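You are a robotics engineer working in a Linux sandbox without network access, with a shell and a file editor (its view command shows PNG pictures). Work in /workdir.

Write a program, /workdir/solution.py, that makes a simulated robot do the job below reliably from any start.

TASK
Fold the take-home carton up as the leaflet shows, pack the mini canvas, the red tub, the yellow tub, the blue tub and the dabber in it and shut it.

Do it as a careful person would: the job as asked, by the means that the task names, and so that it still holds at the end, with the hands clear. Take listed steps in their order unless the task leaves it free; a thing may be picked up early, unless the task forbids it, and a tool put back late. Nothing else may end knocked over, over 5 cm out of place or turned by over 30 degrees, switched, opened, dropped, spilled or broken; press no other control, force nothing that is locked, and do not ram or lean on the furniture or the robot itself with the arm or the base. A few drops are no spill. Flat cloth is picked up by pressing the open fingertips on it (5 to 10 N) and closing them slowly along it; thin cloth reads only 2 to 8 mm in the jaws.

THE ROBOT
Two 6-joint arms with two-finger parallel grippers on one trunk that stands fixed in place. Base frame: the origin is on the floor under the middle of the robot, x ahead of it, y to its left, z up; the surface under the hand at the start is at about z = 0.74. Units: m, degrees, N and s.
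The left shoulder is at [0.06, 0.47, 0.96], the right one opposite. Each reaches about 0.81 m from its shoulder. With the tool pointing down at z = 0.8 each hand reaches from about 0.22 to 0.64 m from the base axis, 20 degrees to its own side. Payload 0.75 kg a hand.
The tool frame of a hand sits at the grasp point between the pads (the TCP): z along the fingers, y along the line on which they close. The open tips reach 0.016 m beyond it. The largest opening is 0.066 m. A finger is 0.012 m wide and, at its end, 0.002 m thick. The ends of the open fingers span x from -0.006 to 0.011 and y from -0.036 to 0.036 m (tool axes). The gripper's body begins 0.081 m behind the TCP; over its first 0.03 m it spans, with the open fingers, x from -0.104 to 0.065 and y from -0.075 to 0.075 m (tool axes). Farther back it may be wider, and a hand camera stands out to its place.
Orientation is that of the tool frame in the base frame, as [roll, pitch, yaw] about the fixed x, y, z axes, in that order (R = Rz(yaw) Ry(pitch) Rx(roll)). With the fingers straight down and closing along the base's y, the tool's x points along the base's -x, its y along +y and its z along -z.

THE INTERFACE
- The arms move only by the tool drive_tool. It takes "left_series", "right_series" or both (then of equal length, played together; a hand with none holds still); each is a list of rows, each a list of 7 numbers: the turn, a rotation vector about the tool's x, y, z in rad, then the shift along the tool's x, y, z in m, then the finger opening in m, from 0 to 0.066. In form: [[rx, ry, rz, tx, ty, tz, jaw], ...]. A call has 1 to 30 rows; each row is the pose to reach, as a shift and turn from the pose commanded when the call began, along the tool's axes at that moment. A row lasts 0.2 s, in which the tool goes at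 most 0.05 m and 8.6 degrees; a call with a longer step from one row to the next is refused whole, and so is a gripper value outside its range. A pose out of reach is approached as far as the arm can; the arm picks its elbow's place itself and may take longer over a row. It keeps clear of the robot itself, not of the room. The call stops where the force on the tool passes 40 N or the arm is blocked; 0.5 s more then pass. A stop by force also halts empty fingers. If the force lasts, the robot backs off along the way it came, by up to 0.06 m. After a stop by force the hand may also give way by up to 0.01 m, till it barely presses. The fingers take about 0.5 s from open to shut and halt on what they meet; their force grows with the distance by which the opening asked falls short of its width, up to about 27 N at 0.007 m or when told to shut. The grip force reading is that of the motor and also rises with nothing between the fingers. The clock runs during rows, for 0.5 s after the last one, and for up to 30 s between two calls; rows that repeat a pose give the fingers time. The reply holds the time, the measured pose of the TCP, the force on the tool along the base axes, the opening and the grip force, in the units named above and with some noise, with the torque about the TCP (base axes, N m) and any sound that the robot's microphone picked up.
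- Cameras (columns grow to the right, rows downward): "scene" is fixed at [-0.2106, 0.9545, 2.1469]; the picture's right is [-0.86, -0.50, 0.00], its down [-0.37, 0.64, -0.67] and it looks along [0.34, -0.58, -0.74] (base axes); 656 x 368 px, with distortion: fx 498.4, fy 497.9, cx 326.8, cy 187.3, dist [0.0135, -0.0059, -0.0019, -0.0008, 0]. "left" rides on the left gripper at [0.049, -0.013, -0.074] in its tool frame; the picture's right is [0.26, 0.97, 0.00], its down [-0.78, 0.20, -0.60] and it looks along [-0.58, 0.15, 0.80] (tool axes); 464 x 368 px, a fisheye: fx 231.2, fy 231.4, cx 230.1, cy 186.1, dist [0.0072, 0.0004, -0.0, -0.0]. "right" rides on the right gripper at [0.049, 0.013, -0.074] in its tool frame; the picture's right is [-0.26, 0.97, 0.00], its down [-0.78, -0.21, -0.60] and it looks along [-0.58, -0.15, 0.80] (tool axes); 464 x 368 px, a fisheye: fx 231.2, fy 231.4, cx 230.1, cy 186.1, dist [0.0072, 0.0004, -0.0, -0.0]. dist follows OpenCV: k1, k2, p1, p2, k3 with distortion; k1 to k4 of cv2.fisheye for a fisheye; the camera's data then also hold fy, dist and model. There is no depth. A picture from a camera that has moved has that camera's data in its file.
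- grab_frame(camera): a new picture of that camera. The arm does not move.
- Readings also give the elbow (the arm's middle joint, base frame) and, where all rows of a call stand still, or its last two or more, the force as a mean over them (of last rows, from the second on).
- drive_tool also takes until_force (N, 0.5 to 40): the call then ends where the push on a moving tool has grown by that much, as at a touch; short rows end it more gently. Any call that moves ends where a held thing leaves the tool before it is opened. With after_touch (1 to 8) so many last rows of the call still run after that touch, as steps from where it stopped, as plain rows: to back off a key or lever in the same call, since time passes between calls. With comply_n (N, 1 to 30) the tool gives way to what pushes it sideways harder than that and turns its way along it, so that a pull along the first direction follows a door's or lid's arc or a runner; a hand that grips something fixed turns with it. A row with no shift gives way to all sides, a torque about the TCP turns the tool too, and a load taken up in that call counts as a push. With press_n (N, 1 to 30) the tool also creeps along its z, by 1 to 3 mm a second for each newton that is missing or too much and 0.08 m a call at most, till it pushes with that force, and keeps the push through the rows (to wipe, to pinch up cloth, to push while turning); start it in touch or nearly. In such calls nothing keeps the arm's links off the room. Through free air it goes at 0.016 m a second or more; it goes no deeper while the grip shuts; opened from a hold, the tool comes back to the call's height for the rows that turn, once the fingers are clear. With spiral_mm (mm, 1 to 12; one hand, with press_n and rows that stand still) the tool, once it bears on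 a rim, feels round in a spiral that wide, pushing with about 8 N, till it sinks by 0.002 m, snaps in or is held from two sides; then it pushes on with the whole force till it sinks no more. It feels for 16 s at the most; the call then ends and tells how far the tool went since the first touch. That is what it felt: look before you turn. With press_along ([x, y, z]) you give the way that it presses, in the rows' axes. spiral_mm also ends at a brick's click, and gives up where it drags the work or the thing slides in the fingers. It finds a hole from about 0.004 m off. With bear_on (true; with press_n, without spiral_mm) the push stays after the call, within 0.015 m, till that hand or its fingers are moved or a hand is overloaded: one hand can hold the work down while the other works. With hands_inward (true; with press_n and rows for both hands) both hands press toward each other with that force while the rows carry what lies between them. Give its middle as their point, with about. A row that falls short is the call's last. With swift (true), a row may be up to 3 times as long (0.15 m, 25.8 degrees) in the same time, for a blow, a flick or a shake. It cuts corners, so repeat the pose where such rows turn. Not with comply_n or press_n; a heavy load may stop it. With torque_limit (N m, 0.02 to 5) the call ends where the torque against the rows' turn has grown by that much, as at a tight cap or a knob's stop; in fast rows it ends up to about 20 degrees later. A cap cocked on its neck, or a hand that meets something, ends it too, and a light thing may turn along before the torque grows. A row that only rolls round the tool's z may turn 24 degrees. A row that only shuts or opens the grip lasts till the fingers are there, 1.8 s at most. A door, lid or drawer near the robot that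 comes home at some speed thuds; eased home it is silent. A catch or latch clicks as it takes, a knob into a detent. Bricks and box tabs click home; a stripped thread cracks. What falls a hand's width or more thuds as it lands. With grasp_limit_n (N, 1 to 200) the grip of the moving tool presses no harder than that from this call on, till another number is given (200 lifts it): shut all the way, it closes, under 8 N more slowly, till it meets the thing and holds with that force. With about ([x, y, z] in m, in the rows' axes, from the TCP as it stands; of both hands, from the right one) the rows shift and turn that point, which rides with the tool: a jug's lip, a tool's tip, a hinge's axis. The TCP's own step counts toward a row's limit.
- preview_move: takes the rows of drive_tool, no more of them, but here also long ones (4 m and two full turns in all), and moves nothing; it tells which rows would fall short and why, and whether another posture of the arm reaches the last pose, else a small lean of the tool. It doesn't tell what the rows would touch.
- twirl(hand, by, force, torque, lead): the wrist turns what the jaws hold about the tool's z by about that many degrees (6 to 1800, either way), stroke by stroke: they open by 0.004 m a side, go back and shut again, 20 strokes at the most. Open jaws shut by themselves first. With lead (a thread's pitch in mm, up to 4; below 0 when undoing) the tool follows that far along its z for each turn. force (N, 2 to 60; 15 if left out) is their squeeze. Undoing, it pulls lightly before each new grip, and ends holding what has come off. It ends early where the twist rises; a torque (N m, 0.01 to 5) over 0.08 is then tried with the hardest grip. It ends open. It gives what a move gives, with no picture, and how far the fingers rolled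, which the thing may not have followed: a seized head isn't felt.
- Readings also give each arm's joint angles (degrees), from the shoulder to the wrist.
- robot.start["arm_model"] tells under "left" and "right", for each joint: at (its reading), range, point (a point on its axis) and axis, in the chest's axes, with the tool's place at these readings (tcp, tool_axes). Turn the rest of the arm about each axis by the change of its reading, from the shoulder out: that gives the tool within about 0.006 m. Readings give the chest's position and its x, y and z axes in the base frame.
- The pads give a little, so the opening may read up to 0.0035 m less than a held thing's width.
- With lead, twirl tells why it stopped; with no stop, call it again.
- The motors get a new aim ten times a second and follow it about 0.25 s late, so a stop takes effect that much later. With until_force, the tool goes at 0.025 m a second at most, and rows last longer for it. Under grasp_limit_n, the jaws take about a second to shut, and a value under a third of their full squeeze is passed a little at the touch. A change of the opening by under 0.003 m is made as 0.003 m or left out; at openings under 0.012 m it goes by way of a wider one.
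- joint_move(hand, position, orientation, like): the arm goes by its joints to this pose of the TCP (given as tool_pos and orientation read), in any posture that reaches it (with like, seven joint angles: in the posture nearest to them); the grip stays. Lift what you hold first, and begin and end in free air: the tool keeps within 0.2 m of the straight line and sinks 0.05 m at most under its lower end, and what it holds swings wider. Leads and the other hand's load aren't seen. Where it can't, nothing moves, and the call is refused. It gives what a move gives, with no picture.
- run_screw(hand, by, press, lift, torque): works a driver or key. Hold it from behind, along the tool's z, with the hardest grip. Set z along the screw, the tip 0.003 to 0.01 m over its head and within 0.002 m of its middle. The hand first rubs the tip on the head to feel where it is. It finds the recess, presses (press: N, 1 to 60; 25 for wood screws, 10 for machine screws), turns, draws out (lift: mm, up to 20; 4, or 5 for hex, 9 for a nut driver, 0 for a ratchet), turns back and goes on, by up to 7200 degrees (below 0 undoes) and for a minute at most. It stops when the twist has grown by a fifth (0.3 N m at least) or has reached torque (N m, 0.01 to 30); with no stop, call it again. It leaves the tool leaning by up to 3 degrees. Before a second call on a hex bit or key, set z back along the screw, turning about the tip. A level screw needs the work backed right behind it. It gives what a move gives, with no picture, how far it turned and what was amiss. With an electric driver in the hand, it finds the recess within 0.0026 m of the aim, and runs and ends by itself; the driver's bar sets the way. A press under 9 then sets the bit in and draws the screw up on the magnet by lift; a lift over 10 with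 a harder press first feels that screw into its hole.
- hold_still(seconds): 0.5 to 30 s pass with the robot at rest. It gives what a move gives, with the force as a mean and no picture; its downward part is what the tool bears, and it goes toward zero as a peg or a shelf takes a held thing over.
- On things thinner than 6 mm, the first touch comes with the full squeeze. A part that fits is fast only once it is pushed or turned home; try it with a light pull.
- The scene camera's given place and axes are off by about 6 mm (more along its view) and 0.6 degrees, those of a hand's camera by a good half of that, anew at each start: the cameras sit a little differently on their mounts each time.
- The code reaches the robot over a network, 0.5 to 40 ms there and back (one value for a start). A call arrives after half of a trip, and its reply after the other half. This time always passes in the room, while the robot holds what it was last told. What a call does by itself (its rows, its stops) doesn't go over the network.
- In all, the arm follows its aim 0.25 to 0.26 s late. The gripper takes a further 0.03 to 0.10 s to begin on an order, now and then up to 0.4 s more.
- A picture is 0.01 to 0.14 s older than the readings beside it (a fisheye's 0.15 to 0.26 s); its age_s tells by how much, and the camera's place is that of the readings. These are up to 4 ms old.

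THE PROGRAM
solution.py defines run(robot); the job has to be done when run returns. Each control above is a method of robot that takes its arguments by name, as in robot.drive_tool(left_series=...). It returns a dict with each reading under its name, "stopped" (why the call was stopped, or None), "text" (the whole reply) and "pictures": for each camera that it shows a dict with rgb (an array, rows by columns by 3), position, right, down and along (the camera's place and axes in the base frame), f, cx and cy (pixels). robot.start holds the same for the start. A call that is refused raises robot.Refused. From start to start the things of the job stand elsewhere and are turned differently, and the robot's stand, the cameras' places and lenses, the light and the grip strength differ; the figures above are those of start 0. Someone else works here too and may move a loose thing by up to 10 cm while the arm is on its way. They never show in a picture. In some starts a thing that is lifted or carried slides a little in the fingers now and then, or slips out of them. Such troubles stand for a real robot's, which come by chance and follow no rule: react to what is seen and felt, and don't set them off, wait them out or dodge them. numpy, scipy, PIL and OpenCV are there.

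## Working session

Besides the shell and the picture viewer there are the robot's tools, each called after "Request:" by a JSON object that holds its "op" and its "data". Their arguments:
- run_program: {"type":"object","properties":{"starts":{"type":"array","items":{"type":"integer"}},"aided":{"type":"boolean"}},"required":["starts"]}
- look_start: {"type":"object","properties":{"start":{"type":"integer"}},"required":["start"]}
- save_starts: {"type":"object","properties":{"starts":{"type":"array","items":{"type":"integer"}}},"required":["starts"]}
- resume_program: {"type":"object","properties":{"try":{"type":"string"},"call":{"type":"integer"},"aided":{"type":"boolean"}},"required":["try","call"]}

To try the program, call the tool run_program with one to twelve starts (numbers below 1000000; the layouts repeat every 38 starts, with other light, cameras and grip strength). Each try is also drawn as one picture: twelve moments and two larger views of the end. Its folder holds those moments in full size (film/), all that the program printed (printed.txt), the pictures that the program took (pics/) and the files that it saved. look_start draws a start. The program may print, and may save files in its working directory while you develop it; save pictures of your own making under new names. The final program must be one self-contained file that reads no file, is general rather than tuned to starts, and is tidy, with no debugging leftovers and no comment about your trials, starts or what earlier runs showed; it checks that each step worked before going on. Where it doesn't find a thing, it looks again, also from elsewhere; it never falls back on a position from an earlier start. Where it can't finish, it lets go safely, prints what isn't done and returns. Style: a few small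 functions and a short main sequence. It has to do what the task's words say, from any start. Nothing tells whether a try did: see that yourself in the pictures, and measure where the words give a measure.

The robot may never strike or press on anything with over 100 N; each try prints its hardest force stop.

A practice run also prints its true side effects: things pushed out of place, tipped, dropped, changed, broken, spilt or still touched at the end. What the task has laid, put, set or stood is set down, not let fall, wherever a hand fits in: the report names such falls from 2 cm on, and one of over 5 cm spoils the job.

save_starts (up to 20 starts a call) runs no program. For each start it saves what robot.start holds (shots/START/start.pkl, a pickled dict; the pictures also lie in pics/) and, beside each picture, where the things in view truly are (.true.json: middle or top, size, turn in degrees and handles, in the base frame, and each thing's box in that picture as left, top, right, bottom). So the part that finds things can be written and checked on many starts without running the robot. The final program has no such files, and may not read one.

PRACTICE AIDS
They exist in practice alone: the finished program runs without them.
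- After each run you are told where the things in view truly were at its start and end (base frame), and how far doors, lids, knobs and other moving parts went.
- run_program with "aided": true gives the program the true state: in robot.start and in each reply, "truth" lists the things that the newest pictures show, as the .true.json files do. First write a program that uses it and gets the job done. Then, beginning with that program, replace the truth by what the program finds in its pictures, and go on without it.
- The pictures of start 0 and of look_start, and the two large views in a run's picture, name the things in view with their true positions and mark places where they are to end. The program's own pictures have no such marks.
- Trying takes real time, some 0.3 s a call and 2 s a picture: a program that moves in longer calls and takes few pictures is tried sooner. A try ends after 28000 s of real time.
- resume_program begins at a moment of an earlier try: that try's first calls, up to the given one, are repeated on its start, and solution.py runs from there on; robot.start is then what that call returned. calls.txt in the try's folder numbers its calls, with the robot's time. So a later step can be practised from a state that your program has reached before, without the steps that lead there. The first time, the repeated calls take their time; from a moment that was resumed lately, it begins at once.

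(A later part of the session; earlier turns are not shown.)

```bash
cd /workdir && ls && ls dev sim scratch runs && wc -l dev/*.py sim/*.py && cat b.sh r.sh
```

```text
__pycache__
b.sh
dev
pics
r.sh
runs
scratch
shots
sim
solution.py
start0
dev:
act1.py
cam0.py
core0.py
e1.py
e2.py
e3.py
e4.py
e5.py
e6.py
e7.py
e8.py
e9.py
f1.py
f2.py
f3.py
f4.py
f5.py
geo1.py
kin0.py
lab0.py
lab1.py
model0.py
p1.py
p2.py
p3.py
p4.py
rig1.py
track0.py

runs:
002_start0
003_start0
004_start15
005_start15
006_start15
007_start15
008_start15
009_start15
010_start15
011_start15
012_start15
013_start15
014_start3
014_start41
014_start79
015_start3
015_start41
016_start3
017_start3
018_start3
019_start11
019_start15
019_start19
020_start15

scratch:
a.png
armfit.py
armfit2.py
b.png
bundle.py
edge.py
fing.py
fing2.py
flatfit.py
geo.py
l.png
lib.py
lv.py
m.png
meanblank.npy
r.png
rect.py
t.py
top.py
v.py
w.py

sim:
go.py
sim.py
   162 dev/act1.py
    32 dev/cam0.py
    66 dev/core0.py
    24 dev/e1.py
    21 dev/e2.py
    15 dev/e3.py
    23 dev/e4.py
    18 dev/e5.py
    26 dev/e6.py
    21 dev/e7.py
    26 dev/e8.py
    24 dev/e9.py
     9 dev/f1.py
     2 dev/f2.py
     5 dev/f3.py
     6 dev/f4.py
     6 dev/f5.py
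    20 dev/geo1.py
    25 dev/kin0.py
   127 dev/lab0.py
    83 dev/lab1.py
    50 dev/model0.py
    43 dev/p1.py
    36 dev/p2.py
    36 dev/p3.py
    58 dev/p4.py
   140 dev/rig1.py
   141 dev/track0.py
    20 sim/go.py
   243 sim/sim.py
  1508 total
#!/bin/bash
cd /workdir/dev; cat geo1.py cam0.py model0.py kin0.py track0.py rig1.py lab1.py "$@" > ../solution.py; echo 'OPT={}' >> ../solution.py; python3 -m py_compile ../solution.py
#!/bin/bash
# r.sh try call files...
T=$1; N=$2; shift 2; /workdir/b.sh "$@"
python3 - <<PY
import pickle,glob
S=pickle.load(open(sorted(glob.glob('/workdir/runs/$T*'))[-1]+'/states.pkl','rb'))
open('/workdir/solution.py','a').write('\nRESUME=($N,%r)\n'%S[$N])
PY
```

```bash
cd /workdir && cat dev/geo1.py dev/cam0.py dev/model0.py dev/kin0.py
```

```text
import itertools
import time
import cv2
import numpy as np
from scipy.spatial import ConvexHull
from scipy.spatial.transform import Rotation as Rot

HANDS = ('left', 'right')
def unit(v):
    v = np.asarray(v, float); return v / np.linalg.norm(v)
def rot(axis, deg): return cv2.Rodrigues(unit(axis) * np.radians(deg))[0]
def pose(R, p):
    T = np.eye(4); T[:3, :3] = R; T[:3, 3] = p; return T
def inv(T): return pose(T[:3, :3].T, -T[:3, :3].T @ T[:3, 3])
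def apply(T, p): return np.asarray(p) @ T[:3, :3].T + T[:3, 3]
def aim(z, y):
    z = unit(z); y = unit(np.asarray(y, float) - z * np.dot(y, z)); return np.column_stack([np.cross(y, z), y, z])
def turn_between(A, B): return Rot.from_matrix(B[:3, :3] @ A[:3, :3].T).as_rotvec()
def sind(a): return np.sin(np.radians(a))
def cosd(a): return np.cos(np.radians(a))
class Cam:
    """A picture with its lens and its place (camera to base)."""
    def __init__(s, pic):
        s.rgb = pic['rgb']; s.fish = pic.get('model') == 'fisheye'
        s.f = np.array([pic['f'], pic.get('fy', pic['f'])]); s.c = np.array([pic['cx'], pic['cy']])
        s.k = np.zeros(5); d = np.asarray(pic.get('dist', []), float); s.k[:len(d)] = d
        R = np.column_stack([pic['right'], pic['down'], pic['along']])
        s.T = pose(Rot.from_matrix(R).as_matrix(), pic['position'])
    def lens(s, q):
        q = np.asarray(q, float); k = s.k
        if s.fish:
            r = np.hypot(q[..., 0], q[..., 1]) + 1e-12; t = np.arctan2(r, q[..., 2]); t2 = t * t
            xy = q[..., :2] * (t * (1 + t2 * (k[0] + t2 * (k[1] + t2 * (k[2] + t2 * k[3])))) / r)[..., None]
        else:
            z = np.maximum(q[..., 2], 1e-3); x, y = q[..., 0] / z, q[..., 1] / z; r2 = np.minimum(x * x + y * y, 3)
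            g = 1 + r2 * (k[0] + r2 * (k[1] + r2 * k[4]))
            xy = np.stack([x * g + 2 * k[2] * x * y + k[3] * (r2 + 2 * x * x), y * g + k[2] * (r2 + 2 * y * y) + 2 * k[3] * x * y], -1)
        return xy * s.f + s.c
    def project(s, p, T=None):
        return s.lens(apply(inv(s.T if T is None else T), p))
    def ray(s, uv):
        xy = (np.asarray(uv, float) - s.c) / s.f; g = xy.copy()
        for _ in range(8):
            if s.fish:
                t = np.linalg.norm(g, axis=-1, keepdims=True) + 1e-12
                q = np.concatenate([g / t * np.sin(t), np.cos(t)], -1)
            else: q = np.concatenate([g, np.ones_like(g[..., :1])], -1)
            g = g + xy - (s.lens(q) - s.c) / s.f
        return q / np.linalg.norm(q, axis=-1, keepdims=True)
    def on_plane(s, uv, z, T=None):
        T = s.T if T is None else T; d = s.ray(uv) @ T[:3, :3].T
        return T[:3, 3] + d * ((z - T[2, 3]) / d[..., 2])[..., None]
from scipy import ndimage
from scipy.spatial import ConvexHull
TABLE_Z = 0.74
CARD = 0.0028
def _mirror(half): return half + [(-u, v) for u, v in half[::-1]]
def _blank():
    """name: (parent, point on the crease, crease axis, outline), in mm on the flat blank."""
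    P = {'base': (None, (0, 0), (1, 0), _mirror([(91.5, -96.5), (91.5, 96.5)])),
         'front': ('base', (0, -96.5), (-1, 0), _mirror([(93.6, -144.7), (93.6, -96.5)])),
         'top': ('front', (0, -144.7), (-1, 0), _mirror([(89.7, -151.5), (90, -144.7)])),
         'inner': ('top', (0, -151.5), (-1, 0), _mirror([(32.5, -196.1), (35, -199), (66, -199), (68.5, -196.1), (86.6, -196.1), (89.7, -151.5)])),
         'back': ('base', (0, 96.5), (1, 0), _mirror([(92, 96.5), (92, 144.5)])),
         'lid': ('back', (0, 144.5), (1, 0), _mirror([(86.7, 144.5), (86.7, 327.7)])),
         'flap': ('lid', (0, 327.7), (1, 0), _mirror([(81.5, 327.7), (69.5, 366.4)]))}
    for n, s in (('L', -1), ('R', 1)):
        f = lambda pts: [(s * u, v) for u, v in pts][::s]
        P['side' + n] = ('base', (s * 91.5, 0), (0, -s), f([(91.5, -93.3), (140, -93.3), (140, 93.3), (91.5, 93.3)]))
        P['fear' + n] = ('side' + n, (0, -93.3), (-1, 0), f([(95.3, -152), (128, -152), (138.1, -133), (138.1, -93.3), (95.3, -93.3)]))
        P['bear' + n] = ('side' + n, (0, 93.3), (1, 0), f([(95.3, 93.3), (138.1, 93.3), (138.1, 128), (128, 147.1), (95.3, 147.1)]))
        P['wing' + n] = ('lid', (s * 86.7, 0), (0, -s), f([(86.7, 149.2), (97, 152.4), (107, 160.6), (117, 173.6), (127.3, 193), (127.3, 304.5), (86.7, 320.2)]))
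    return {n: (p, np.array([*h, 0]) / 1000 + [0, 0, CARD / 2], np.array([*a, 0.]), np.array(o) / 1000) for n, (p, h, a, o) in P.items()}
PANELS = _blank()
SLOTS = [np.array([(s * 33, -92.1), (s * 69.5, -92.1), (s * 69.5, -87.3), (s * 33, -87.3)][::s]) / 1000 for s in (-1, 1)]

def fold(angles):
    """Each panel's place in the carton's frame at these crease angles."""
    F = {'base': np.eye(4)}
    for n, (parent, h, axis, _) in PANELS.items():
        if parent:
            R = rot(axis, angles.get(n, 0.)); F[n] = F[parent] @ pose(R, h - R @ h)
    return F

def inside(poly, q):
    a, b = poly, np.roll(poly, -1, 0); x, y = q[:, :1], q[:, 1:2]
    cross = ((a[:, 1] > y) != (b[:, 1] > y)) & (x < (b[:, 0] - a[:, 0]) * (y - a[:, 1]) / (b[:, 1] - a[:, 1] + 1e-12) + a[:, 0])
    return cross.sum(1) % 2 == 1

def rim_points(step=0.004):
    """Points on the blank's cut outline: panel, place, outward normal."""
    out = []
    for n, (_, _, _, o) in PANELS.items():
        for a, b in zip(o, np.roll(o, -1, 0)):
            L = np.linalg.norm(b - a); d = (b - a) / L; k = int(L / step)
            for t in (np.arange(k) + .5) / max(k, 1):
                out.append((n, a + (b - a) * t, np.array([d[1], -d[0]])))
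    names, p, nrm = (np.array(x) for x in zip(*out))
    gap = np.ones(len(p))
    for off in (0.006, 0.001):
        for _, _, _, o in PANELS.values(): gap[inside(o, p + off * nrm)] = off
    return names, p, nrm, gap
SHOULDER = {'left': np.array([0.06, 0.47, 0.96]), 'right': np.array([0.06, -0.47, 0.96])}
UPPER, KINK, FORE, HAND = np.hypot(0.3, 0.06), np.degrees(np.arctan(0.2)), 0.3, 0.1997
X, Y, Z = np.eye(3)
TOOL = np.array([[0, 0, 1], [0, 1, 0], [-1, 0, 0.]])
def joints_of(h, reading):
    q = np.delete(np.array(reading[h + '_joint angles'], float), 2)
    return q * ([-1, 1, 1, -1, 1, -1] if h == 'left' else 1)
def chain(h, q):
    """Tool pose, and each joint's point and axis."""
    R0 = rot(Z, q[0]); s = SHOULDER[h]
    e = s + R0 @ rot(Y, q[1] + KINK) @ Z * UPPER
    R2 = R0 @ rot(Y, q[1] + q[2] - 90); w = e + R2[:, 0] * FORE
    R3 = R2 @ rot(X, q[3]); R5 = R3 @ rot(Y, q[4]) @ rot(X, q[5])
    return pose(R5 @ TOOL, w + R5[:, 0] * HAND), np.array([s, s, e, w, w, w]), np.array([Z, R0[:, 1], R0[:, 1], R2[:, 0], R3[:, 1], R5[:, 0]])
def solve(h, T, like=None):
    d = T[:3, 3] - HAND * T[:3, 2] - SHOULDER[h]; L = np.linalg.norm(d)
    q0 = np.degrees(np.arctan2(d[1], d[0]))
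    bend = np.degrees(np.arccos(np.clip((L * L - UPPER ** 2 - FORE ** 2) / (2 * UPPER * FORE), -1, 1)))
    lean = np.degrees(np.arctan2(np.hypot(d[0], d[1]), d[2]) - np.arctan2(FORE * np.sin(np.radians(bend)), UPPER + FORE * np.cos(np.radians(bend))))
    q1, q2 = lean - KINK, bend + KINK
    M = (rot(Z, q0) @ rot(Y, q1 + q2 - 90)).T @ T[:3, :3] @ TOOL.T
    q4 = np.degrees(np.arccos(np.clip(M[0, 0], -1, 1))); q3 = np.degrees(np.arctan2(M[1, 0], -M[2, 0])); q5 = np.degrees(np.arctan2(M[0, 1], M[0, 2]))
    q = np.array([q0, q1, q2, q3, q4, q5])
    if like is not None and like[4] < 0: q[3:] = (q3 + 360) % 360 - 180, -q4, (q5 + 360) % 360 - 180
    return q, L
```

```bash
cd /workdir && cat dev/rig1.py dev/lab1.py
```

```text
def finger_outline(gap):
    pts, tan = [], []
    for s in (-1, 1):
        d = np.linspace(2, 50, 20); pts.append(np.c_[-1.18 - .346 * d, s * (gap * 500 + .03 + .092 * d), 16 - d]); tan.append(np.tile([-.346 * s, .092, -s], (20, 1)))
        k = np.linspace(.2, .8, 6); pts.append(np.c_[-1.18 + 9.75 * k, s * (gap * 500 + .03) + 0 * k, 16 + 0 * k]); tan.append(np.tile([-s, 0, 0], (6, 1)))
        d = np.linspace(2, 35, 20); pts.append(np.c_[8.57 + .209 * d, s * (gap * 500 + 2.2 + .406 * d), 16 - d]); tan.append(np.tile([-.209 * s, -.406, s], (20, 1)))
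    return np.vstack(pts) / 1000, np.vstack(tan)
def fit_mount(c, M0, gap):
    p, t3 = finger_outline(gap); x = np.zeros(6); prior = np.array([.0035] * 3 + [.005] * 3)
    M = lambda x: pose(Rot.from_rotvec(x[3:]).as_matrix() @ M0[:3, :3], M0[:3, 3] + x[:3])
    for W in [25, 15, 8, 4, 3, 2]:
        uv = c.project(p, M(x)); t = c.project(p + t3 * 1e-4, M(x)) - uv; t /= np.linalg.norm(t, axis=1)[:, None]; n = -np.c_[t[:, 1], -t[:, 0]]
        g = cv2.GaussianBlur(np.minimum(c.rgb.max(2), 255 if W < 5 else 110).astype(np.float32), (0, 0), 0.7)
        s = np.arange(-W - 1, W + 1.01, .5); q = (uv[:, None] + n[:, None] * s[None, :, None]).astype(np.float32)
        pr = cv2.remap(g, q[..., 0], q[..., 1], cv2.INTER_LINEAR); e0 = np.clip(pr[:, 2:] - pr[:, :-2], 0, None); e = e0 * (pr[:, 1:-1] < 170); s = s[1:-1]
        j = (e * np.exp(-.5 * (s / W) ** 2)).argmax(1); w = (e0 * (abs(np.arange(len(s)) - j[:, None]) <= 3)) ** 2
        tgt = uv + n * ((w * s).sum(1) / (w.sum(1) + 1e-9))[:, None]; ok = e.max(1) > 5
        f = lambda x: ((c.project(p, M(x)) - tgt) * n).sum(1)
        for _ in range(6):
            r = f(x); J = np.stack([(f(x + 1e-5 * e) - r) / 1e-5 for e in np.eye(6)], 1)
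            sg = max(.5, W / 4); w = ok / (1 + (r / sg) ** 2) / sg ** 2
            x = x - np.linalg.solve(J.T @ (J * w[:, None]) + np.diag(prior ** -2), J.T @ (w * r) + x / prior ** 2)
    return M(x)

STIFFNESS = np.radians([58, 175, 150, 60, 37, 10])
FRICTION = np.array([.2, .85, .5, .6, .35, .75])
SAG = np.array([0, -.25, .1, 0, 0, 0])
OPEN = 0.066

def between(A, B, t):
    return turned(A, turn_between(A, B) * t, (B - A)[:3, 3] * t)

class Arm:
    """One arm's readings and commands."""
    def __init__(s, name, reply):
        s.name = name; s.take(reply)
        s.jaw = OPEN; s.restart()
    def take(s, r):
        h = s.name
        s.read = pose(Rot.from_euler('xyz', r[h + '_orientation'], degrees=True).as_matrix(), r[h + '_tool_pos'])
        s.q = joints_of(h, r); s.force = np.array(r[h + '_wrist_force']); s.gap = r[h + '_finger_gap']; s.grip = r[h + '_grasp_force']
    def restart(s):
        s.command = s.goal = s.read; s.aimed = s.q; s.slack = np.zeros(6); s.trim = np.zeros(6); s.push = np.zeros(3)
    def order(s, T, push):
        """The pose to command so that the soft arm comes to T while it pushes with this force."""
        q = solve(s.name, T, s.aimed)[0]
        s.slack = np.clip(s.slack + (q - s.aimed) / 0.3, -1, 1); s.aimed = q; s.goal = T; s.push = push
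        J = Belief.arm_jacobian(s.name, q)[:, :6]
        e = J @ np.radians(s.slack * FRICTION + SAG + s.trim + J[3:].T @ push / STIFFNESS)
        return turned(T, e[:3], e[3:])

class Rig:
    def __init__(s, robot):
        s.robot = robot; s.arm = {h: Arm(h, robot.start) for h in HANDS}; s.last = robot.start; s.belief = None
        s.mount = {}
        for h, a in s.arm.items():
            cam = Cam(robot.start['pictures'][h]); s.mount[h] = fit_mount(cam, inv(a.read) @ cam.T, a.gap)
    def take(s, reply):
        s.last = reply
        for h, a in s.arm.items():
            q, F = a.q, a.force; a.take(reply); moved = abs(a.q - q).max(); load = np.linalg.norm(a.force - F) * (moved > 0.15)
            sd = np.radians(abs(a.q - q) * .006 + np.array([.05, .05, .07, .2, .2, .2]) * (min(moved / 3, 1) + load / 15))
            if s.belief: s.belief.loosen(Belief.ARM[h], [*sd, *[min(moved, 30) * 2e-5] * 3])
    def tool(s, h): return s.belief.true_tool(h, s.arm[h].read, s.arm[h].q)
    def wanted(s, h): return s.belief.true_tool(h, s.arm[h].goal, s.arm[h].aimed)
    def as_read(s, h, T, like):
        return s.belief.true_tool(h, T, solve(h, T, like)[0], sign=-1)
    def drive(s, plans, step=0.03, turn=7., **options):
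        """plans: for each hand a list of (true pose, opening, push), of equal lengths; passes through them in even rows."""
        knots = {h: [(s.arm[h].goal, s.arm[h].jaw, s.arm[h].push)] + [(s.as_read(h, T, s.arm[h].aimed), j, np.array(f, float)) for T, j, f in P] for h, P in plans.items()}
        rows = {h: [] for h in plans}
        for k in range(len(next(iter(plans.values())))):
            ends = {h: P[k:k + 2] for h, P in knots.items()}
            n = max(max(np.linalg.norm((b[0] - a[0])[:3, 3]) / step, np.degrees(np.linalg.norm(turn_between(a[0], b[0]))) / turn) for a, b in ends.values())
            n = max(1, int(np.ceil(n)))
            for t in np.arange(1, n + 1) / n:
                for h, (a, b) in ends.items():
                    rows[h].append((s.arm[h].order(between(a[0], b[0], t), a[2] + (b[2] - a[2]) * t), a[1] + (b[1] - a[1]) * t))
        return s.send(rows, **options)
    def send(s, rows, **options):
        limit = 3 if options.get('swift') else 1; even = {h: [] for h in rows}
        for k in range(len(next(iter(rows.values())))):
            ends = {h: (r[k - 1][0] if k else s.arm[h].command, *r[k]) for h, r in rows.items()}
            n = int(max(max(np.linalg.norm((b - a)[:3, 3]) / .049, np.linalg.norm(turn_between(a, b)) / .148) for a, b, _ in ends.values()) / limit) + 1
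            for h, (a, b, jaw) in ends.items(): even[h] += [(between(a, b, (i + 1) / n), jaw) for i in range(n)]
        for k in range(0, len(next(iter(even.values()))), 30):
            series = {}
            for h, r in even.items():
                a = s.arm[h]; local = [(inv(a.command) @ T, jaw) for T, jaw in r[k:k + 30]]
                series[h + '_series'] = [[float(v) for v in (*Rot.from_matrix(D[:3, :3]).as_rotvec(), *D[:3, 3], np.clip(jaw, 0, OPEN))] for D, jaw in local]
                a.command, a.jaw = r[k:k + 30][-1]
            s.take(s.robot.drive_tool(**series, **options))
            if s.last['stopped']:
                for h, a in s.arm.items():
                    if h in rows or np.linalg.norm(a.force) < 12 < np.linalg.norm(a.push): a.restart()
                return False
        return True
    def travel(s, goals, jaws=None, height=0.83):
        """Up, across and down through free air."""
        for h in HANDS:
            near = h not in goals and any(room(s.wanted(h), [], [T]) < 40 for T in goals.values())
            if near and not s.arm[h].push.any(): goals = {**goals, h: PARK[h]}
        def above(T): return raised(T, max(0, height - apply(T, TIP)[2]) * 1000)
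        starts = {h: s.wanted(h) for h in goals}
        far = any(np.linalg.norm((T - starts[h])[:2, 3]) > 0.02 or np.linalg.norm(turn_between(T, starts[h])) > 0.6 for h, T in goals.items())
        s.swing(*([{h: above(T) for h, T in starts.items()}, {h: above(T) for h, T in goals.items()}] if far else []), goals, jaws=jaws)
    def go(s, h, T=None, jaw=None, push=(0, 0, 0), **options):
        return s.drive({h: [(s.wanted(h) if T is None else T, s.arm[h].jaw if jaw is None else jaw, push)]}, **options)
    def swing(s, *stops, jaws=None):
        """Quick moves through free air, turning as the joints would."""
        plans = {h: [] for h in stops[0]}; last = {h: s.wanted(h) for h in plans}
        for k, goals in enumerate(stops):
            ends = {h: (last[h], T, solve(h, last[h])[0], solve(h, T)[0]) for h, T in goals.items()}; last = goals
            n = int(np.ceil(max(max(abs(q1 - q0).max() / 18, np.linalg.norm((B - A)[:3, 3]) / .07, np.linalg.norm(turn_between(A, B)) / .3) for A, B, q0, q1 in ends.values()) - 0.05))
            for h, (A, B, q0, q1) in ends.items():
                s.arm[h].trim[:] = 0; jaw = (jaws or {}).get(h, s.arm[h].jaw) if k or len(stops) == 1 else s.arm[h].jaw
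                plans[h] += [(pose((chain(h, q0 + (q1 - q0) * t)[0] if t < 1 else B)[:3, :3], (A + (B - A) * t)[:3, 3]), jaw, (0, 0, 0)) for t in np.arange(1, n + 1) / max(n, 1)]
        return not any(plans.values()) or s.drive(plans, step=.1, turn=22, swift=True)
    def settle(s, goals, within=0.001, tries=2):
        """Brings hands that are in free air exactly to these poses."""
        for _ in range(tries):
            plans = {}
            for h, T in goals.items():
                a = s.arm[h]; now = s.tool(h)
                if np.linalg.norm(apply(T, TIP) - apply(now, TIP)) < within and np.linalg.norm(turn_between(now, T)) < 15 * within: continue
                J = Belief.arm_jacobian(h, a.q)[:, :6] * np.array([.1, .1, .1, 1, 1, 1])[:, None]
                short = np.degrees(np.linalg.solve(J.T @ J + 1e-4 * np.eye(6), J.T @ np.r_[.1 * turn_between(a.read, a.goal), (a.goal - a.read)[:3, 3]]))
                a.trim += np.clip(short, -2, 2); a.aimed = a.aimed - short; plans[h] = [(T, a.jaw, a.push)]
            if not plans: return
            s.drive(plans)
    def look(s, h):
        time.sleep(0.25)
        reply = s.robot.grab_frame(camera=h); pic = reply['pictures'][h]; a = s.arm[h]
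        if h + '_tool_pos' in reply: s.take(reply)
        share, found = s.belief.update(pic, h, a.read, a.q, s.mount[h])
        if found > 0.5: s.belief.accept()
        return pic, share, found

TIP = np.array([0.0037, 0, 0.016])
def tip(side=0, gap=0.): return TIP + [0, side * gap / 2, 0]
import builtins, pickle
np.set_printoptions(suppress=True,linewidth=200)
SIM=globals().get('SIM')
if not SIM:
    _LOG=open('log.txt','w')
    def print(*a): builtins.print(*a,file=_LOG); _LOG.flush()
NICE={'left side':'sideL','right side':'sideR','left front ear':'fearL','right front ear':'fearR','left back ear':'bearL','right back ear':'bearR','front wall':'front','wall top':'top','inner wall':'inner','back wall':'back','lid':'lid','lid flap':'flap','left lid wing':'wingL','right lid wing':'wingR'}
class Lab(Rig):
    def __init__(s,robot):
        s.truth={}; s.log=[]; s.moves=[]; s.fresh=set(); super().__init__(robot); s.note(robot.start)
        t=s.truth['carton']; s.belief=Belief(pose(rot(Z,t['yaw']),[*t['centre'][:2],TABLE_Z])); s.aid()
    def note(s,r):
        if r.get('truth'): s.fresh=set()
        for t in r.get('truth') or []:
            n=t['name'].replace('take-home ','').replace('carton ',''); n=NICE.get(n,n); s.truth[n]=t; s.fresh.add(n)
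    def take(s,r):
        super().take(r); s.note(r)
        extra=[l for l in r['text'].split('\n') if l and not l.startswith(('left_','right_','clock','chest','stops so far','left joints','right joints'))]
        if extra or r['stopped']: print('   !!',r['stopped'],[e[:200] for e in extra])
    def aid(s,sd=1.):
        """Takes the carton's place and angles from the truth."""
        B=s.belief
        if 'carton' in s.fresh:
            t=s.truth['carton']; B.C0=pose(rot(Z,t['yaw']),[*t['centre'][:2],TABLE_Z]); k=np.radians(t['tilt']+.15)
            for i,d in enumerate([k,k,.006,.0005,.0005,k*.08]): B.reset(i,0,d)
        for n in HINGES:
            if n in s.fresh: B.expect(n,s.truth[n]['now'],sd)
    def see(s,h,tag='',aid=True):
        if aid and not SIM: s.note(s.robot.grab_frame(camera=h)) if False else None
        if aid: s.aid()
        before=pickle.dumps(s.belief); pic,share,found=s.look(h); a=s.arm[h]
        if aid and found>.5: pass
        if not SIM: s.log.append(dict(tag=tag,cam=h,pic=pic,read=a.read,q=a.q,mount=s.mount[h],truth={n:s.truth[n] for n in s.fresh},belief=before,n=s.robot.n)); pickle.dump(s.log,open('log.pkl','wb'))
        J=Belief.arm_jacobian(h,a.q); e=J@s.belief.x[Belief.ARM[h]]
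        msg=f' see {h} {tag} {found:.2f} err {np.degrees(e[:3]).round(1)} {(e[3:]*1000).round(1)}'
        if SIM: msg+=f' off by {((apply(inv(s.belief.carton())@s.tool(h),TIP)-apply(inv(SIM.body("base"))@SIM.body(h),TIP))*1000).round(1)}'
        print(msg)
    def snap(s,cam,tag=''):
        r=s.robot.grab_frame(camera=cam); s.note(r)
        if not SIM: s.log.append(dict(tag=tag,cam=cam,pic=r['pictures'][cam])); pickle.dump(s.log,open('log.pkl','wb'))
    def state(s,tag,*hands,view=None):
        t=s.truth['carton']; C=pose(rot(Z,t['yaw']),[*t['centre'][:2],TABLE_Z]); out=f"#{s.robot.n} {tag} t={s.last['clock']:.1f}"
        for h in hands:
            a=s.arm[h]; out+=f" | {h[0]} {(apply(inv(C)@s.tool(h),TIP)*1000).round(0)} e{(C[:3,:3].T@(a.read-a.goal)[:3,3]*1000).round(0)} F{(C[:3,:3].T@a.force).round(0)} gap {a.gap*1000:.1f}/{a.grip:.0f}"
        out+=' | '+' '.join(f"{n}={s.truth[n]['now']:.0f}" for n in HINGES if n in s.fresh and abs(s.truth[n]['now'])>1.6)+f" | {t['centre']} {t['yaw']} {t['tilt']}"
        print(out.replace('. ',' ').replace('.]',']').replace('  ',' ').replace('[ ','['))
        if SIM:
            print('      ',SIM.touch(),*[f'q{h[0]}{s.arm[h].q.round(0).astype(int).tolist()}' for h in hands if abs(s.arm[h].q[4])<15 or s.arm[h].q[1]>64 or abs(s.arm[h].q[[3,5]]).max()>165],SIM.hits or ''); SIM.hits={}
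            if view is not False: SIM.view(**{**VIEW,**(view or {})},tag=tag)
VIEW=dict(az=-100,el=15,width=.45)
class Counted:
    """Counts calls and keeps the rig's state before each, for resuming."""
    def __init__(s,robot,n=0): s._r=robot; s.n=n; s.start=robot.start; s.Refused=robot.Refused; s.rig=None; s.states={}
    def keep(s):
        if s.rig: s.states[s.n]=pickle.dumps(_plain(s.rig))
    def save(s): pickle.dump(s.states,open('states.pkl','wb'))
    def __getattr__(s,name):
        def call(**kw):
            s.n+=1; return getattr(s._r,name)(**kw)
        return call
def _plain(g):
    d={k:v for k,v in g.__dict__.items() if k not in('robot','log','arm','belief','last')}
    d['last']={k:v for k,v in g.last.items() if k!='pictures'}; d['arm']={h:a.__dict__ for h,a in g.arm.items()}
    d['belief']={k:v for k,v in g.belief.__dict__.items() if k not in('debug','fit')}
    return d
Belief.__reduce__=lambda s:(dict,([(k,v) for k,v in s.__dict__.items() if k not in('debug','fit')],))
def _revive(cls,d): o=cls.__new__(cls); o.__dict__.update(d); return o
def mark(g,tag):
    g.robot.keep(); print(f'== mark {g.robot.n} {tag}')
    if not SIM: g.robot.save()
def run(robot):
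    st=globals().get('RESUME'); r=Counted(robot,st[0] if st else 0)
    if st and st[1]:
        d=pickle.loads(st[1]); g=_revive(Lab,d); g.arm={h:_revive(Arm,a) for h,a in d['arm'].items()}; g.belief=_revive(Belief,d['belief']); g.robot=r; g.log=[]
    elif st:
        g=Lab.__new__(Lab); g.truth={}; g.log=[]; g.fresh=set(); g.robot=r; g.arm={h:Arm(h,robot.start) for h in HANDS}; g.last=robot.start; g.mount={h:np.array(m) for h,m in st[2].items()}
        g.note(r.grab_frame(camera='scene')); g.belief=Belief(np.eye(4)); g.aid()
    else: g=Lab(r)
    r.rig=g
    try: main(g)
    except Exception:
        import traceback; print(traceback.format_exc())
    mark(g,'end'); return g
```

```bash
cd /workdir && cat dev/act1.py dev/f5.py
```

```text
BULK = np.array([(0, y, -92, 23) for y in (-56, -28, 0, 28, 56)] + [(-76, 0, -120, 33), (-35, 0, -120, 33), (42, -10, -88, 24), (42, 10, -88, 24), (0, 0, -160, 36), (0, 0, -200, 40)]) / 1000
CREASE_STIFFNESS = 9.
PARK = {h: pose(aim(-Z, Y), [0.33, 0.33 * k, 0.93]) for h, k in (('left', 1), ('right', -1))}

def other(h): return HANDS[h == 'left']
def raised(T, mm): return pose(T[:3, :3], T[:3, 3] + Z * mm / 1000)
def rest_after(angle): return 0.6 * (angle - 14)

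def comfort(h, T):
    """How many degrees the arm has left to its nearest limit at this pose."""
    q = solve(h, T)[0]
    return min(70 - q[1], (q[2] - 25) / 2, q[4] - 12, 126 - q[4], (175 - abs(q[3])) / 2, (175 - abs(q[5])) / 2)

def room(T, panels, beside=()):
    """The least distance in mm from the gripper's body to the table, the robot's stand, the carton and the other gripper."""
    c = apply(T, BULK[:, :3]); gaps = [c[:, 2] - TABLE_Z, np.maximum(c[:, 0] - 0.19, c[:, 2] - 0.85)]
    for F, (m, k) in zip(panels, HULLS):
        p = apply(inv(F), c); gaps.append(np.hypot(np.clip((p[:, :2] @ m.T - k).max(1), 0, None), p[:, 2]))
    gaps += [(np.linalg.norm(c[:, None] - apply(B, BULK[:, :3]), axis=2) - BULK[:, 3]).min(1) for B in beside]
    return 1000 * (np.min(gaps, 0) - BULK[:, 3]).min()

class Stance:
    """A hand astride a crease. Places are in mm: x outward from the crease, y along it, z up from the parent panel."""
    def __init__(s, rig, hand, name, along, lean, side):
        s.rig, s.hand, s.name, s.along, s.lean, s.side = rig, hand, name, along, lean, side
    def locate(s, panels=None):
        parent, point, axis, _ = PANELS[s.name]; out = np.cross(Z, axis)
        F = (s.rig.belief.frames() if panels is None else panels)[NAMES.index(parent)]
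        s.frame = F @ pose(np.column_stack([out, np.cross(Z, out), Z]), point + abs(axis) * s.along / 1000 + Z * CARD / 2)
        return s
    def row(s, finger, tilt, x, z, gap, push=(0, 0, 0), y=0., jaw=None):
        """Puts the inner (-1) or outer (1) fingertip at a place; tilt leans the wrist inward."""
        R = rot(Y, -tilt) @ rot(X, s.lean) @ aim(-Z, s.side * X)
        corner = TIP + [-0.0049 * np.clip(R[2, 0] * 12, -1, 1), finger * s.side * gap / 2000, 0]
        return s.frame @ pose(R, np.array([x, y, z]) / 1000 - R @ corner), max(0, gap if jaw is None else jaw) / 1000, s.frame[:3, :3] @ push
    def look(s, tag=''):
        s.rig.see(s.hand, tag); s.locate(); return s.rig.belief.angles()[s.name]
    def approach(s, row, height=70):
        s.rig.travel({s.hand: raised(row[0], height)}, {s.hand: row[1]})

def choose(rig, name, path, hands, alongs, leans=(-28, -14, 0, 14, 28), beside=(), cost=0.15):
    """The stance in which this path leaves the arm the most play."""
    panels = rig.belief.frames(); best = -np.inf, None
    for hand, along, lean, side in itertools.product(hands, alongs, leans, (1, -1)):
        stance = Stance(rig, hand, name, along, lean, side).locate(panels); poses = [r[0] for r in path(stance)]
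        score = min(15, *(comfort(hand, T) for T in poses)) - cost * abs(lean)
        if score > best[0]: score = min(score, *(room(T, panels, beside) / 2 - cost * abs(lean) for T in poses))
        score -= abs(solve(hand, poses[0])[0] - rig.arm[hand].q).max() / 100
        if score > best[0]: best = score, stance
    st = best[1]; print(f' stance {name} {st.hand} along {st.along} lean {st.lean} side {st.side} score {best[0]:.1f}')
    return st

def rim(length, angle):
    """The outer corner of a flap's free edge."""
    return np.array([length * cosd(angle) + 1.4 * sind(angle), length * sind(angle) - 1.4 - 1.4 * cosd(angle)])

def pry_path(st, length, start, top, press=13., inside=7):
    """One fingertip bears on the parent panel; the other takes the flap's edge round as the hand rolls."""
    level = -2.7 if start < 6 else -1.; edge = rim(length, start) + [inside, 0]
    overlap = edge[1] * cosd(level) - edge[0] * sind(level)
    def at(angle, push, spare, lift=0.):
        edge = rim(length, angle) + [inside, 0]; gap = np.sqrt(edge @ edge - overlap ** 2)
        tilt = np.degrees(np.arctan2(edge[1], edge[0]) - np.arctan2(overlap, gap)); gap -= 0.092 * overlap
        return st.row(-1, tilt, -inside, lift, min(66, gap + max(spare, 0)), (0, 0, -push), jaw=min(66, gap + spare))
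    rest = max(start, rest_after(top) - 4)
    return ([at(start, 0, 7, 5), at(start, 0, 7, 2), at(start, press * .6, 7), at(start, press * .8, -9), at(start, press * .8, -9)]
            + [at(start + (top - start) * t, press, -9) for t in np.linspace(0, 1, int((top - start) / 6) + 2)[1:] ** 1.25]
            + [at(top, press, -9), at((top + rest) / 2, press * .6, -2), at(rest, 3, 2), at(rest, 0, 6, 5), at(rest, 0, 12, 7)])

def pry(rig, name, length, hands, alongs, goal=26):
    """Lifts a flap off the table with one hand until it stays up at this angle."""
    angle = rig.belief.angles()[name]
    st = choose(rig, name, lambda s: pry_path(s, length, 0, 45)[2::8] + pry_path(s, length, 20, 66)[-5:-4], hands, alongs)
    st.approach(pry_path(st, length, angle, 45)[0], 40); angle = st.look('high')
    for _ in range(5):
        if angle > goal: return True
        top = min(angle + 46, 70); first = pry_path(st, length, angle, top)[0]
        rig.drive({st.hand: [first]}); angle = st.look('low')
        rows = pry_path(st, length, angle, top)
        rig.settle({st.hand: rows[0][0]}, 0.0015, 1)
        if OPT.get('log'):
            for part in (rows[1:5], rows[5:8], rows[8:-4], rows[-4:]):
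                ok = rig.drive({st.hand: part}, grasp_limit_n=11); rig.state('pry', st.hand)
                if not ok: break
        else: ok = rig.drive({st.hand: rows[1:]}, grasp_limit_n=11)
        if not ok: rig.drive({st.hand: rows[-1:]})
        angle = st.look('pried'); rig.state('pried', st.hand)
    return angle > goal

class Holder:
    """The other hand's fingertips, pressing the carton down on the table."""
    def __init__(s, rig, hand, name, inside, alongs, beside, force=17.):
        s.rig, s.hand, s.inside, s.force = rig, hand, inside, force; best = None
        s.stance = choose(rig, name, lambda st: [st.row(1, 0, -inside, 0, 0)], [hand], alongs, (-42, -30, -18, 18, 30, 42), beside, 0.05)
    def row(s, height=0., force=0.): return s.stance.row(1, 0, -s.inside, height, 0, (0, 0, -force))
    def press(s):
        s.stance.approach(s.row()); s.stance.look('hold')
        s.rig.drive({s.hand: [s.row(35), s.row(8), s.row(0, 3), s.row(0, s.force)]}, grasp_limit_n=200)
    def lift(s): s.rig.drive({s.hand: [s.row(0, 3), s.row(10), s.row(70)]})

def lay_path(st, length, start, top, overlap=11, gap=40):
    """The outer finger takes a raised flap by its edge, over the top and down."""
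    rows = []
    for angle in [start, *np.linspace(start, top, int((top - start) / 10) + 2), top, (top + 110) / 2, 110, rest_after(top) - 6]:
        back = len(rows) > 3 and angle < done; done = top if back else angle
        x, z = rim(length, angle) - [0, overlap] if angle < 90 else rim(length - overlap, angle)
        lever = np.interp(angle, [70, 100], [length, length - overlap])
        across = CREASE_STIFFNESS * max(0, angle - max(start, rest_after(done))) / lever
        down = 0 if back else np.interp(angle, [25, 60, 90, 130, 160], [6, 3, 2, 3, 0])
        rows.append(st.row(1, 0, x, z, gap, (-across * sind(angle) - down * cosd(angle), 0, across * cosd(angle) - down * sind(angle))))
    x, z = rim(length, start) - [0, overlap]
    return [st.row(1, 0, x + 7, z, gap)] + rows[1:] + [st.row(1, 0, 14, length + 14, gap)]

def run_rows(rig, hand, rows, tag, every=4, **options):
    for k in range(0, len(rows), every if OPT.get('log') else 99):
        ok = rig.drive({hand: rows[k:k + (every if OPT.get('log') else 99)]}, **options); rig.state(tag, hand, other(hand))
        if not ok: return False
    return True

def lay(rig, name, length, hand, alongs, hold_at, top=160):
    """Folds a raised flap right over, so that it springs back to upright."""
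    angle = rig.belief.angles()[name]; path = lambda s: lay_path(s, length, angle, top)
    st = choose(rig, name, lambda s: path(s)[::5], [hand], alongs, (-28, -18, 18, 28))
    holder = Holder(rig, other(hand), name, *hold_at, [r[0] for r in path(st)[::5]])
    st.approach(path(st)[0], 40); holder.press(); angle = st.look('lay')
    rig.drive({hand: path(st)[:1]}); rig.settle({hand: path(st)[0][0]}, 0.002, 1)
    run_rows(rig, hand, path(st)[1:], 'lay')
    holder.lift(); angle = st.look('laid'); rig.state('laid', hand)
    return angle

def ear_path(st, end, wall, radius=34, height=25):
    """The inner finger walks an ear round its crease, then the jaws press it flat on the side wall."""
    rows = []; lean_out = height / np.tan(np.radians(wall))
    def at(angle, gap, force=1., z=height):
        f = force * CREASE_STIFFNESS * 0.23 * (0.4 * angle + 8.5) / radius
        x, y = -radius * sind(angle) + 5 * cosd(angle), radius * cosd(angle) + 6 * sind(angle)
        return st.row(-1, 0, x + lean_out + 3, z, gap, (-f * cosd(angle), -f * sind(angle) * end, 0), y * end)
    shut = st.row(1, 0, lean_out + 3, height, 7, y=-radius * end * 0.9, jaw=0)
    return ([at(-14, 60, 0)] + [at(a, 60) for a in range(0, 136, 15)] + [at(150, 35), shut, shut]
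            + [at(150, 40, .7), at(120, 60, .3), at(85, 60, 0), at(80, 60, 0, 60)])

def fold_ears(rig, kind, hand):
    holder = None
    for k in 'LR':
        side = 'side' + k; along = 93.3 * (1 if kind == 'bear' else -1); end = np.sign(along) * (1 if k == 'R' else -1)
        path = lambda s: ear_path(s, end, rig.belief.angles()[side])
        st = choose(rig, side, lambda s: path(s)[:12:3] + path(s)[12:13], [hand], [along], (-28, -18, 0, 18, 28))
        st.approach(path(st)[0], 40)
        if not holder: holder = Holder(rig, other(hand), 'sideL', 91, [-np.sign(along) * 50], [r[0] for r in path(st)[:13:3]]); holder.press()
        st.look('ear'); rig.drive({hand: path(st)[:1]}); rig.settle({hand: path(st)[0][0]}, 0.002, 1)
        run_rows(rig, hand, path(st)[1:], kind + k, grasp_limit_n=16); st.look('eared'); rig.state('eared', hand); mark(rig, kind + k)
    holder.lift()

def slide(rig, x, y, yaw):
    """Drags the carton over the table under two fingertips."""
    C = rig.belief.carton(); move = pose(rot(Z, yaw), [x, y, TABLE_Z]) @ inv(C)
    st = choose(rig, 'back', lambda s: [s.row(1, 0, 0, 0, 66), (move @ s.row(1, 0, 0, 0, 66)[0],)], HANDS, [0, -50])
    st.approach(st.row(1, 0, 0, 0, 66), 40); st.look('slide')
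    move = pose(rot(Z, yaw), [x, y, TABLE_Z]) @ inv(rig.belief.carton())
    T, jaw, _ = st.row(1, 0, 0, 0, 66); down = -5 * Z
    rig.drive({st.hand: [(raised(T, 6), jaw, 0 * Z), (T, jaw, down), (move @ T, jaw, down), (move @ T, jaw, down), (raised(move @ T, 8), jaw, 0 * Z), (raised(move @ T, 50), jaw, 0 * Z)]}, step=0.02, turn=5)
    rig.belief.C0 = move @ rig.belief.carton(); rig.belief.x[:6] = 0; rig.belief.shaken(0.008, 4); st.look('slid'); rig.state('slid', st.hand)
def main(g):
    OPT['log']=1
    for n in ('sideL','sideR'):
        pry(g,n,48.5,['right'],[-50,-25]); mark(g,'pried')
        lay(g,n,48.5,'right',[-50],(91,[50,70])); mark(g,'laid')
    fold_ears(g,'fear','right'); fold_ears(g,'bear','left')
```

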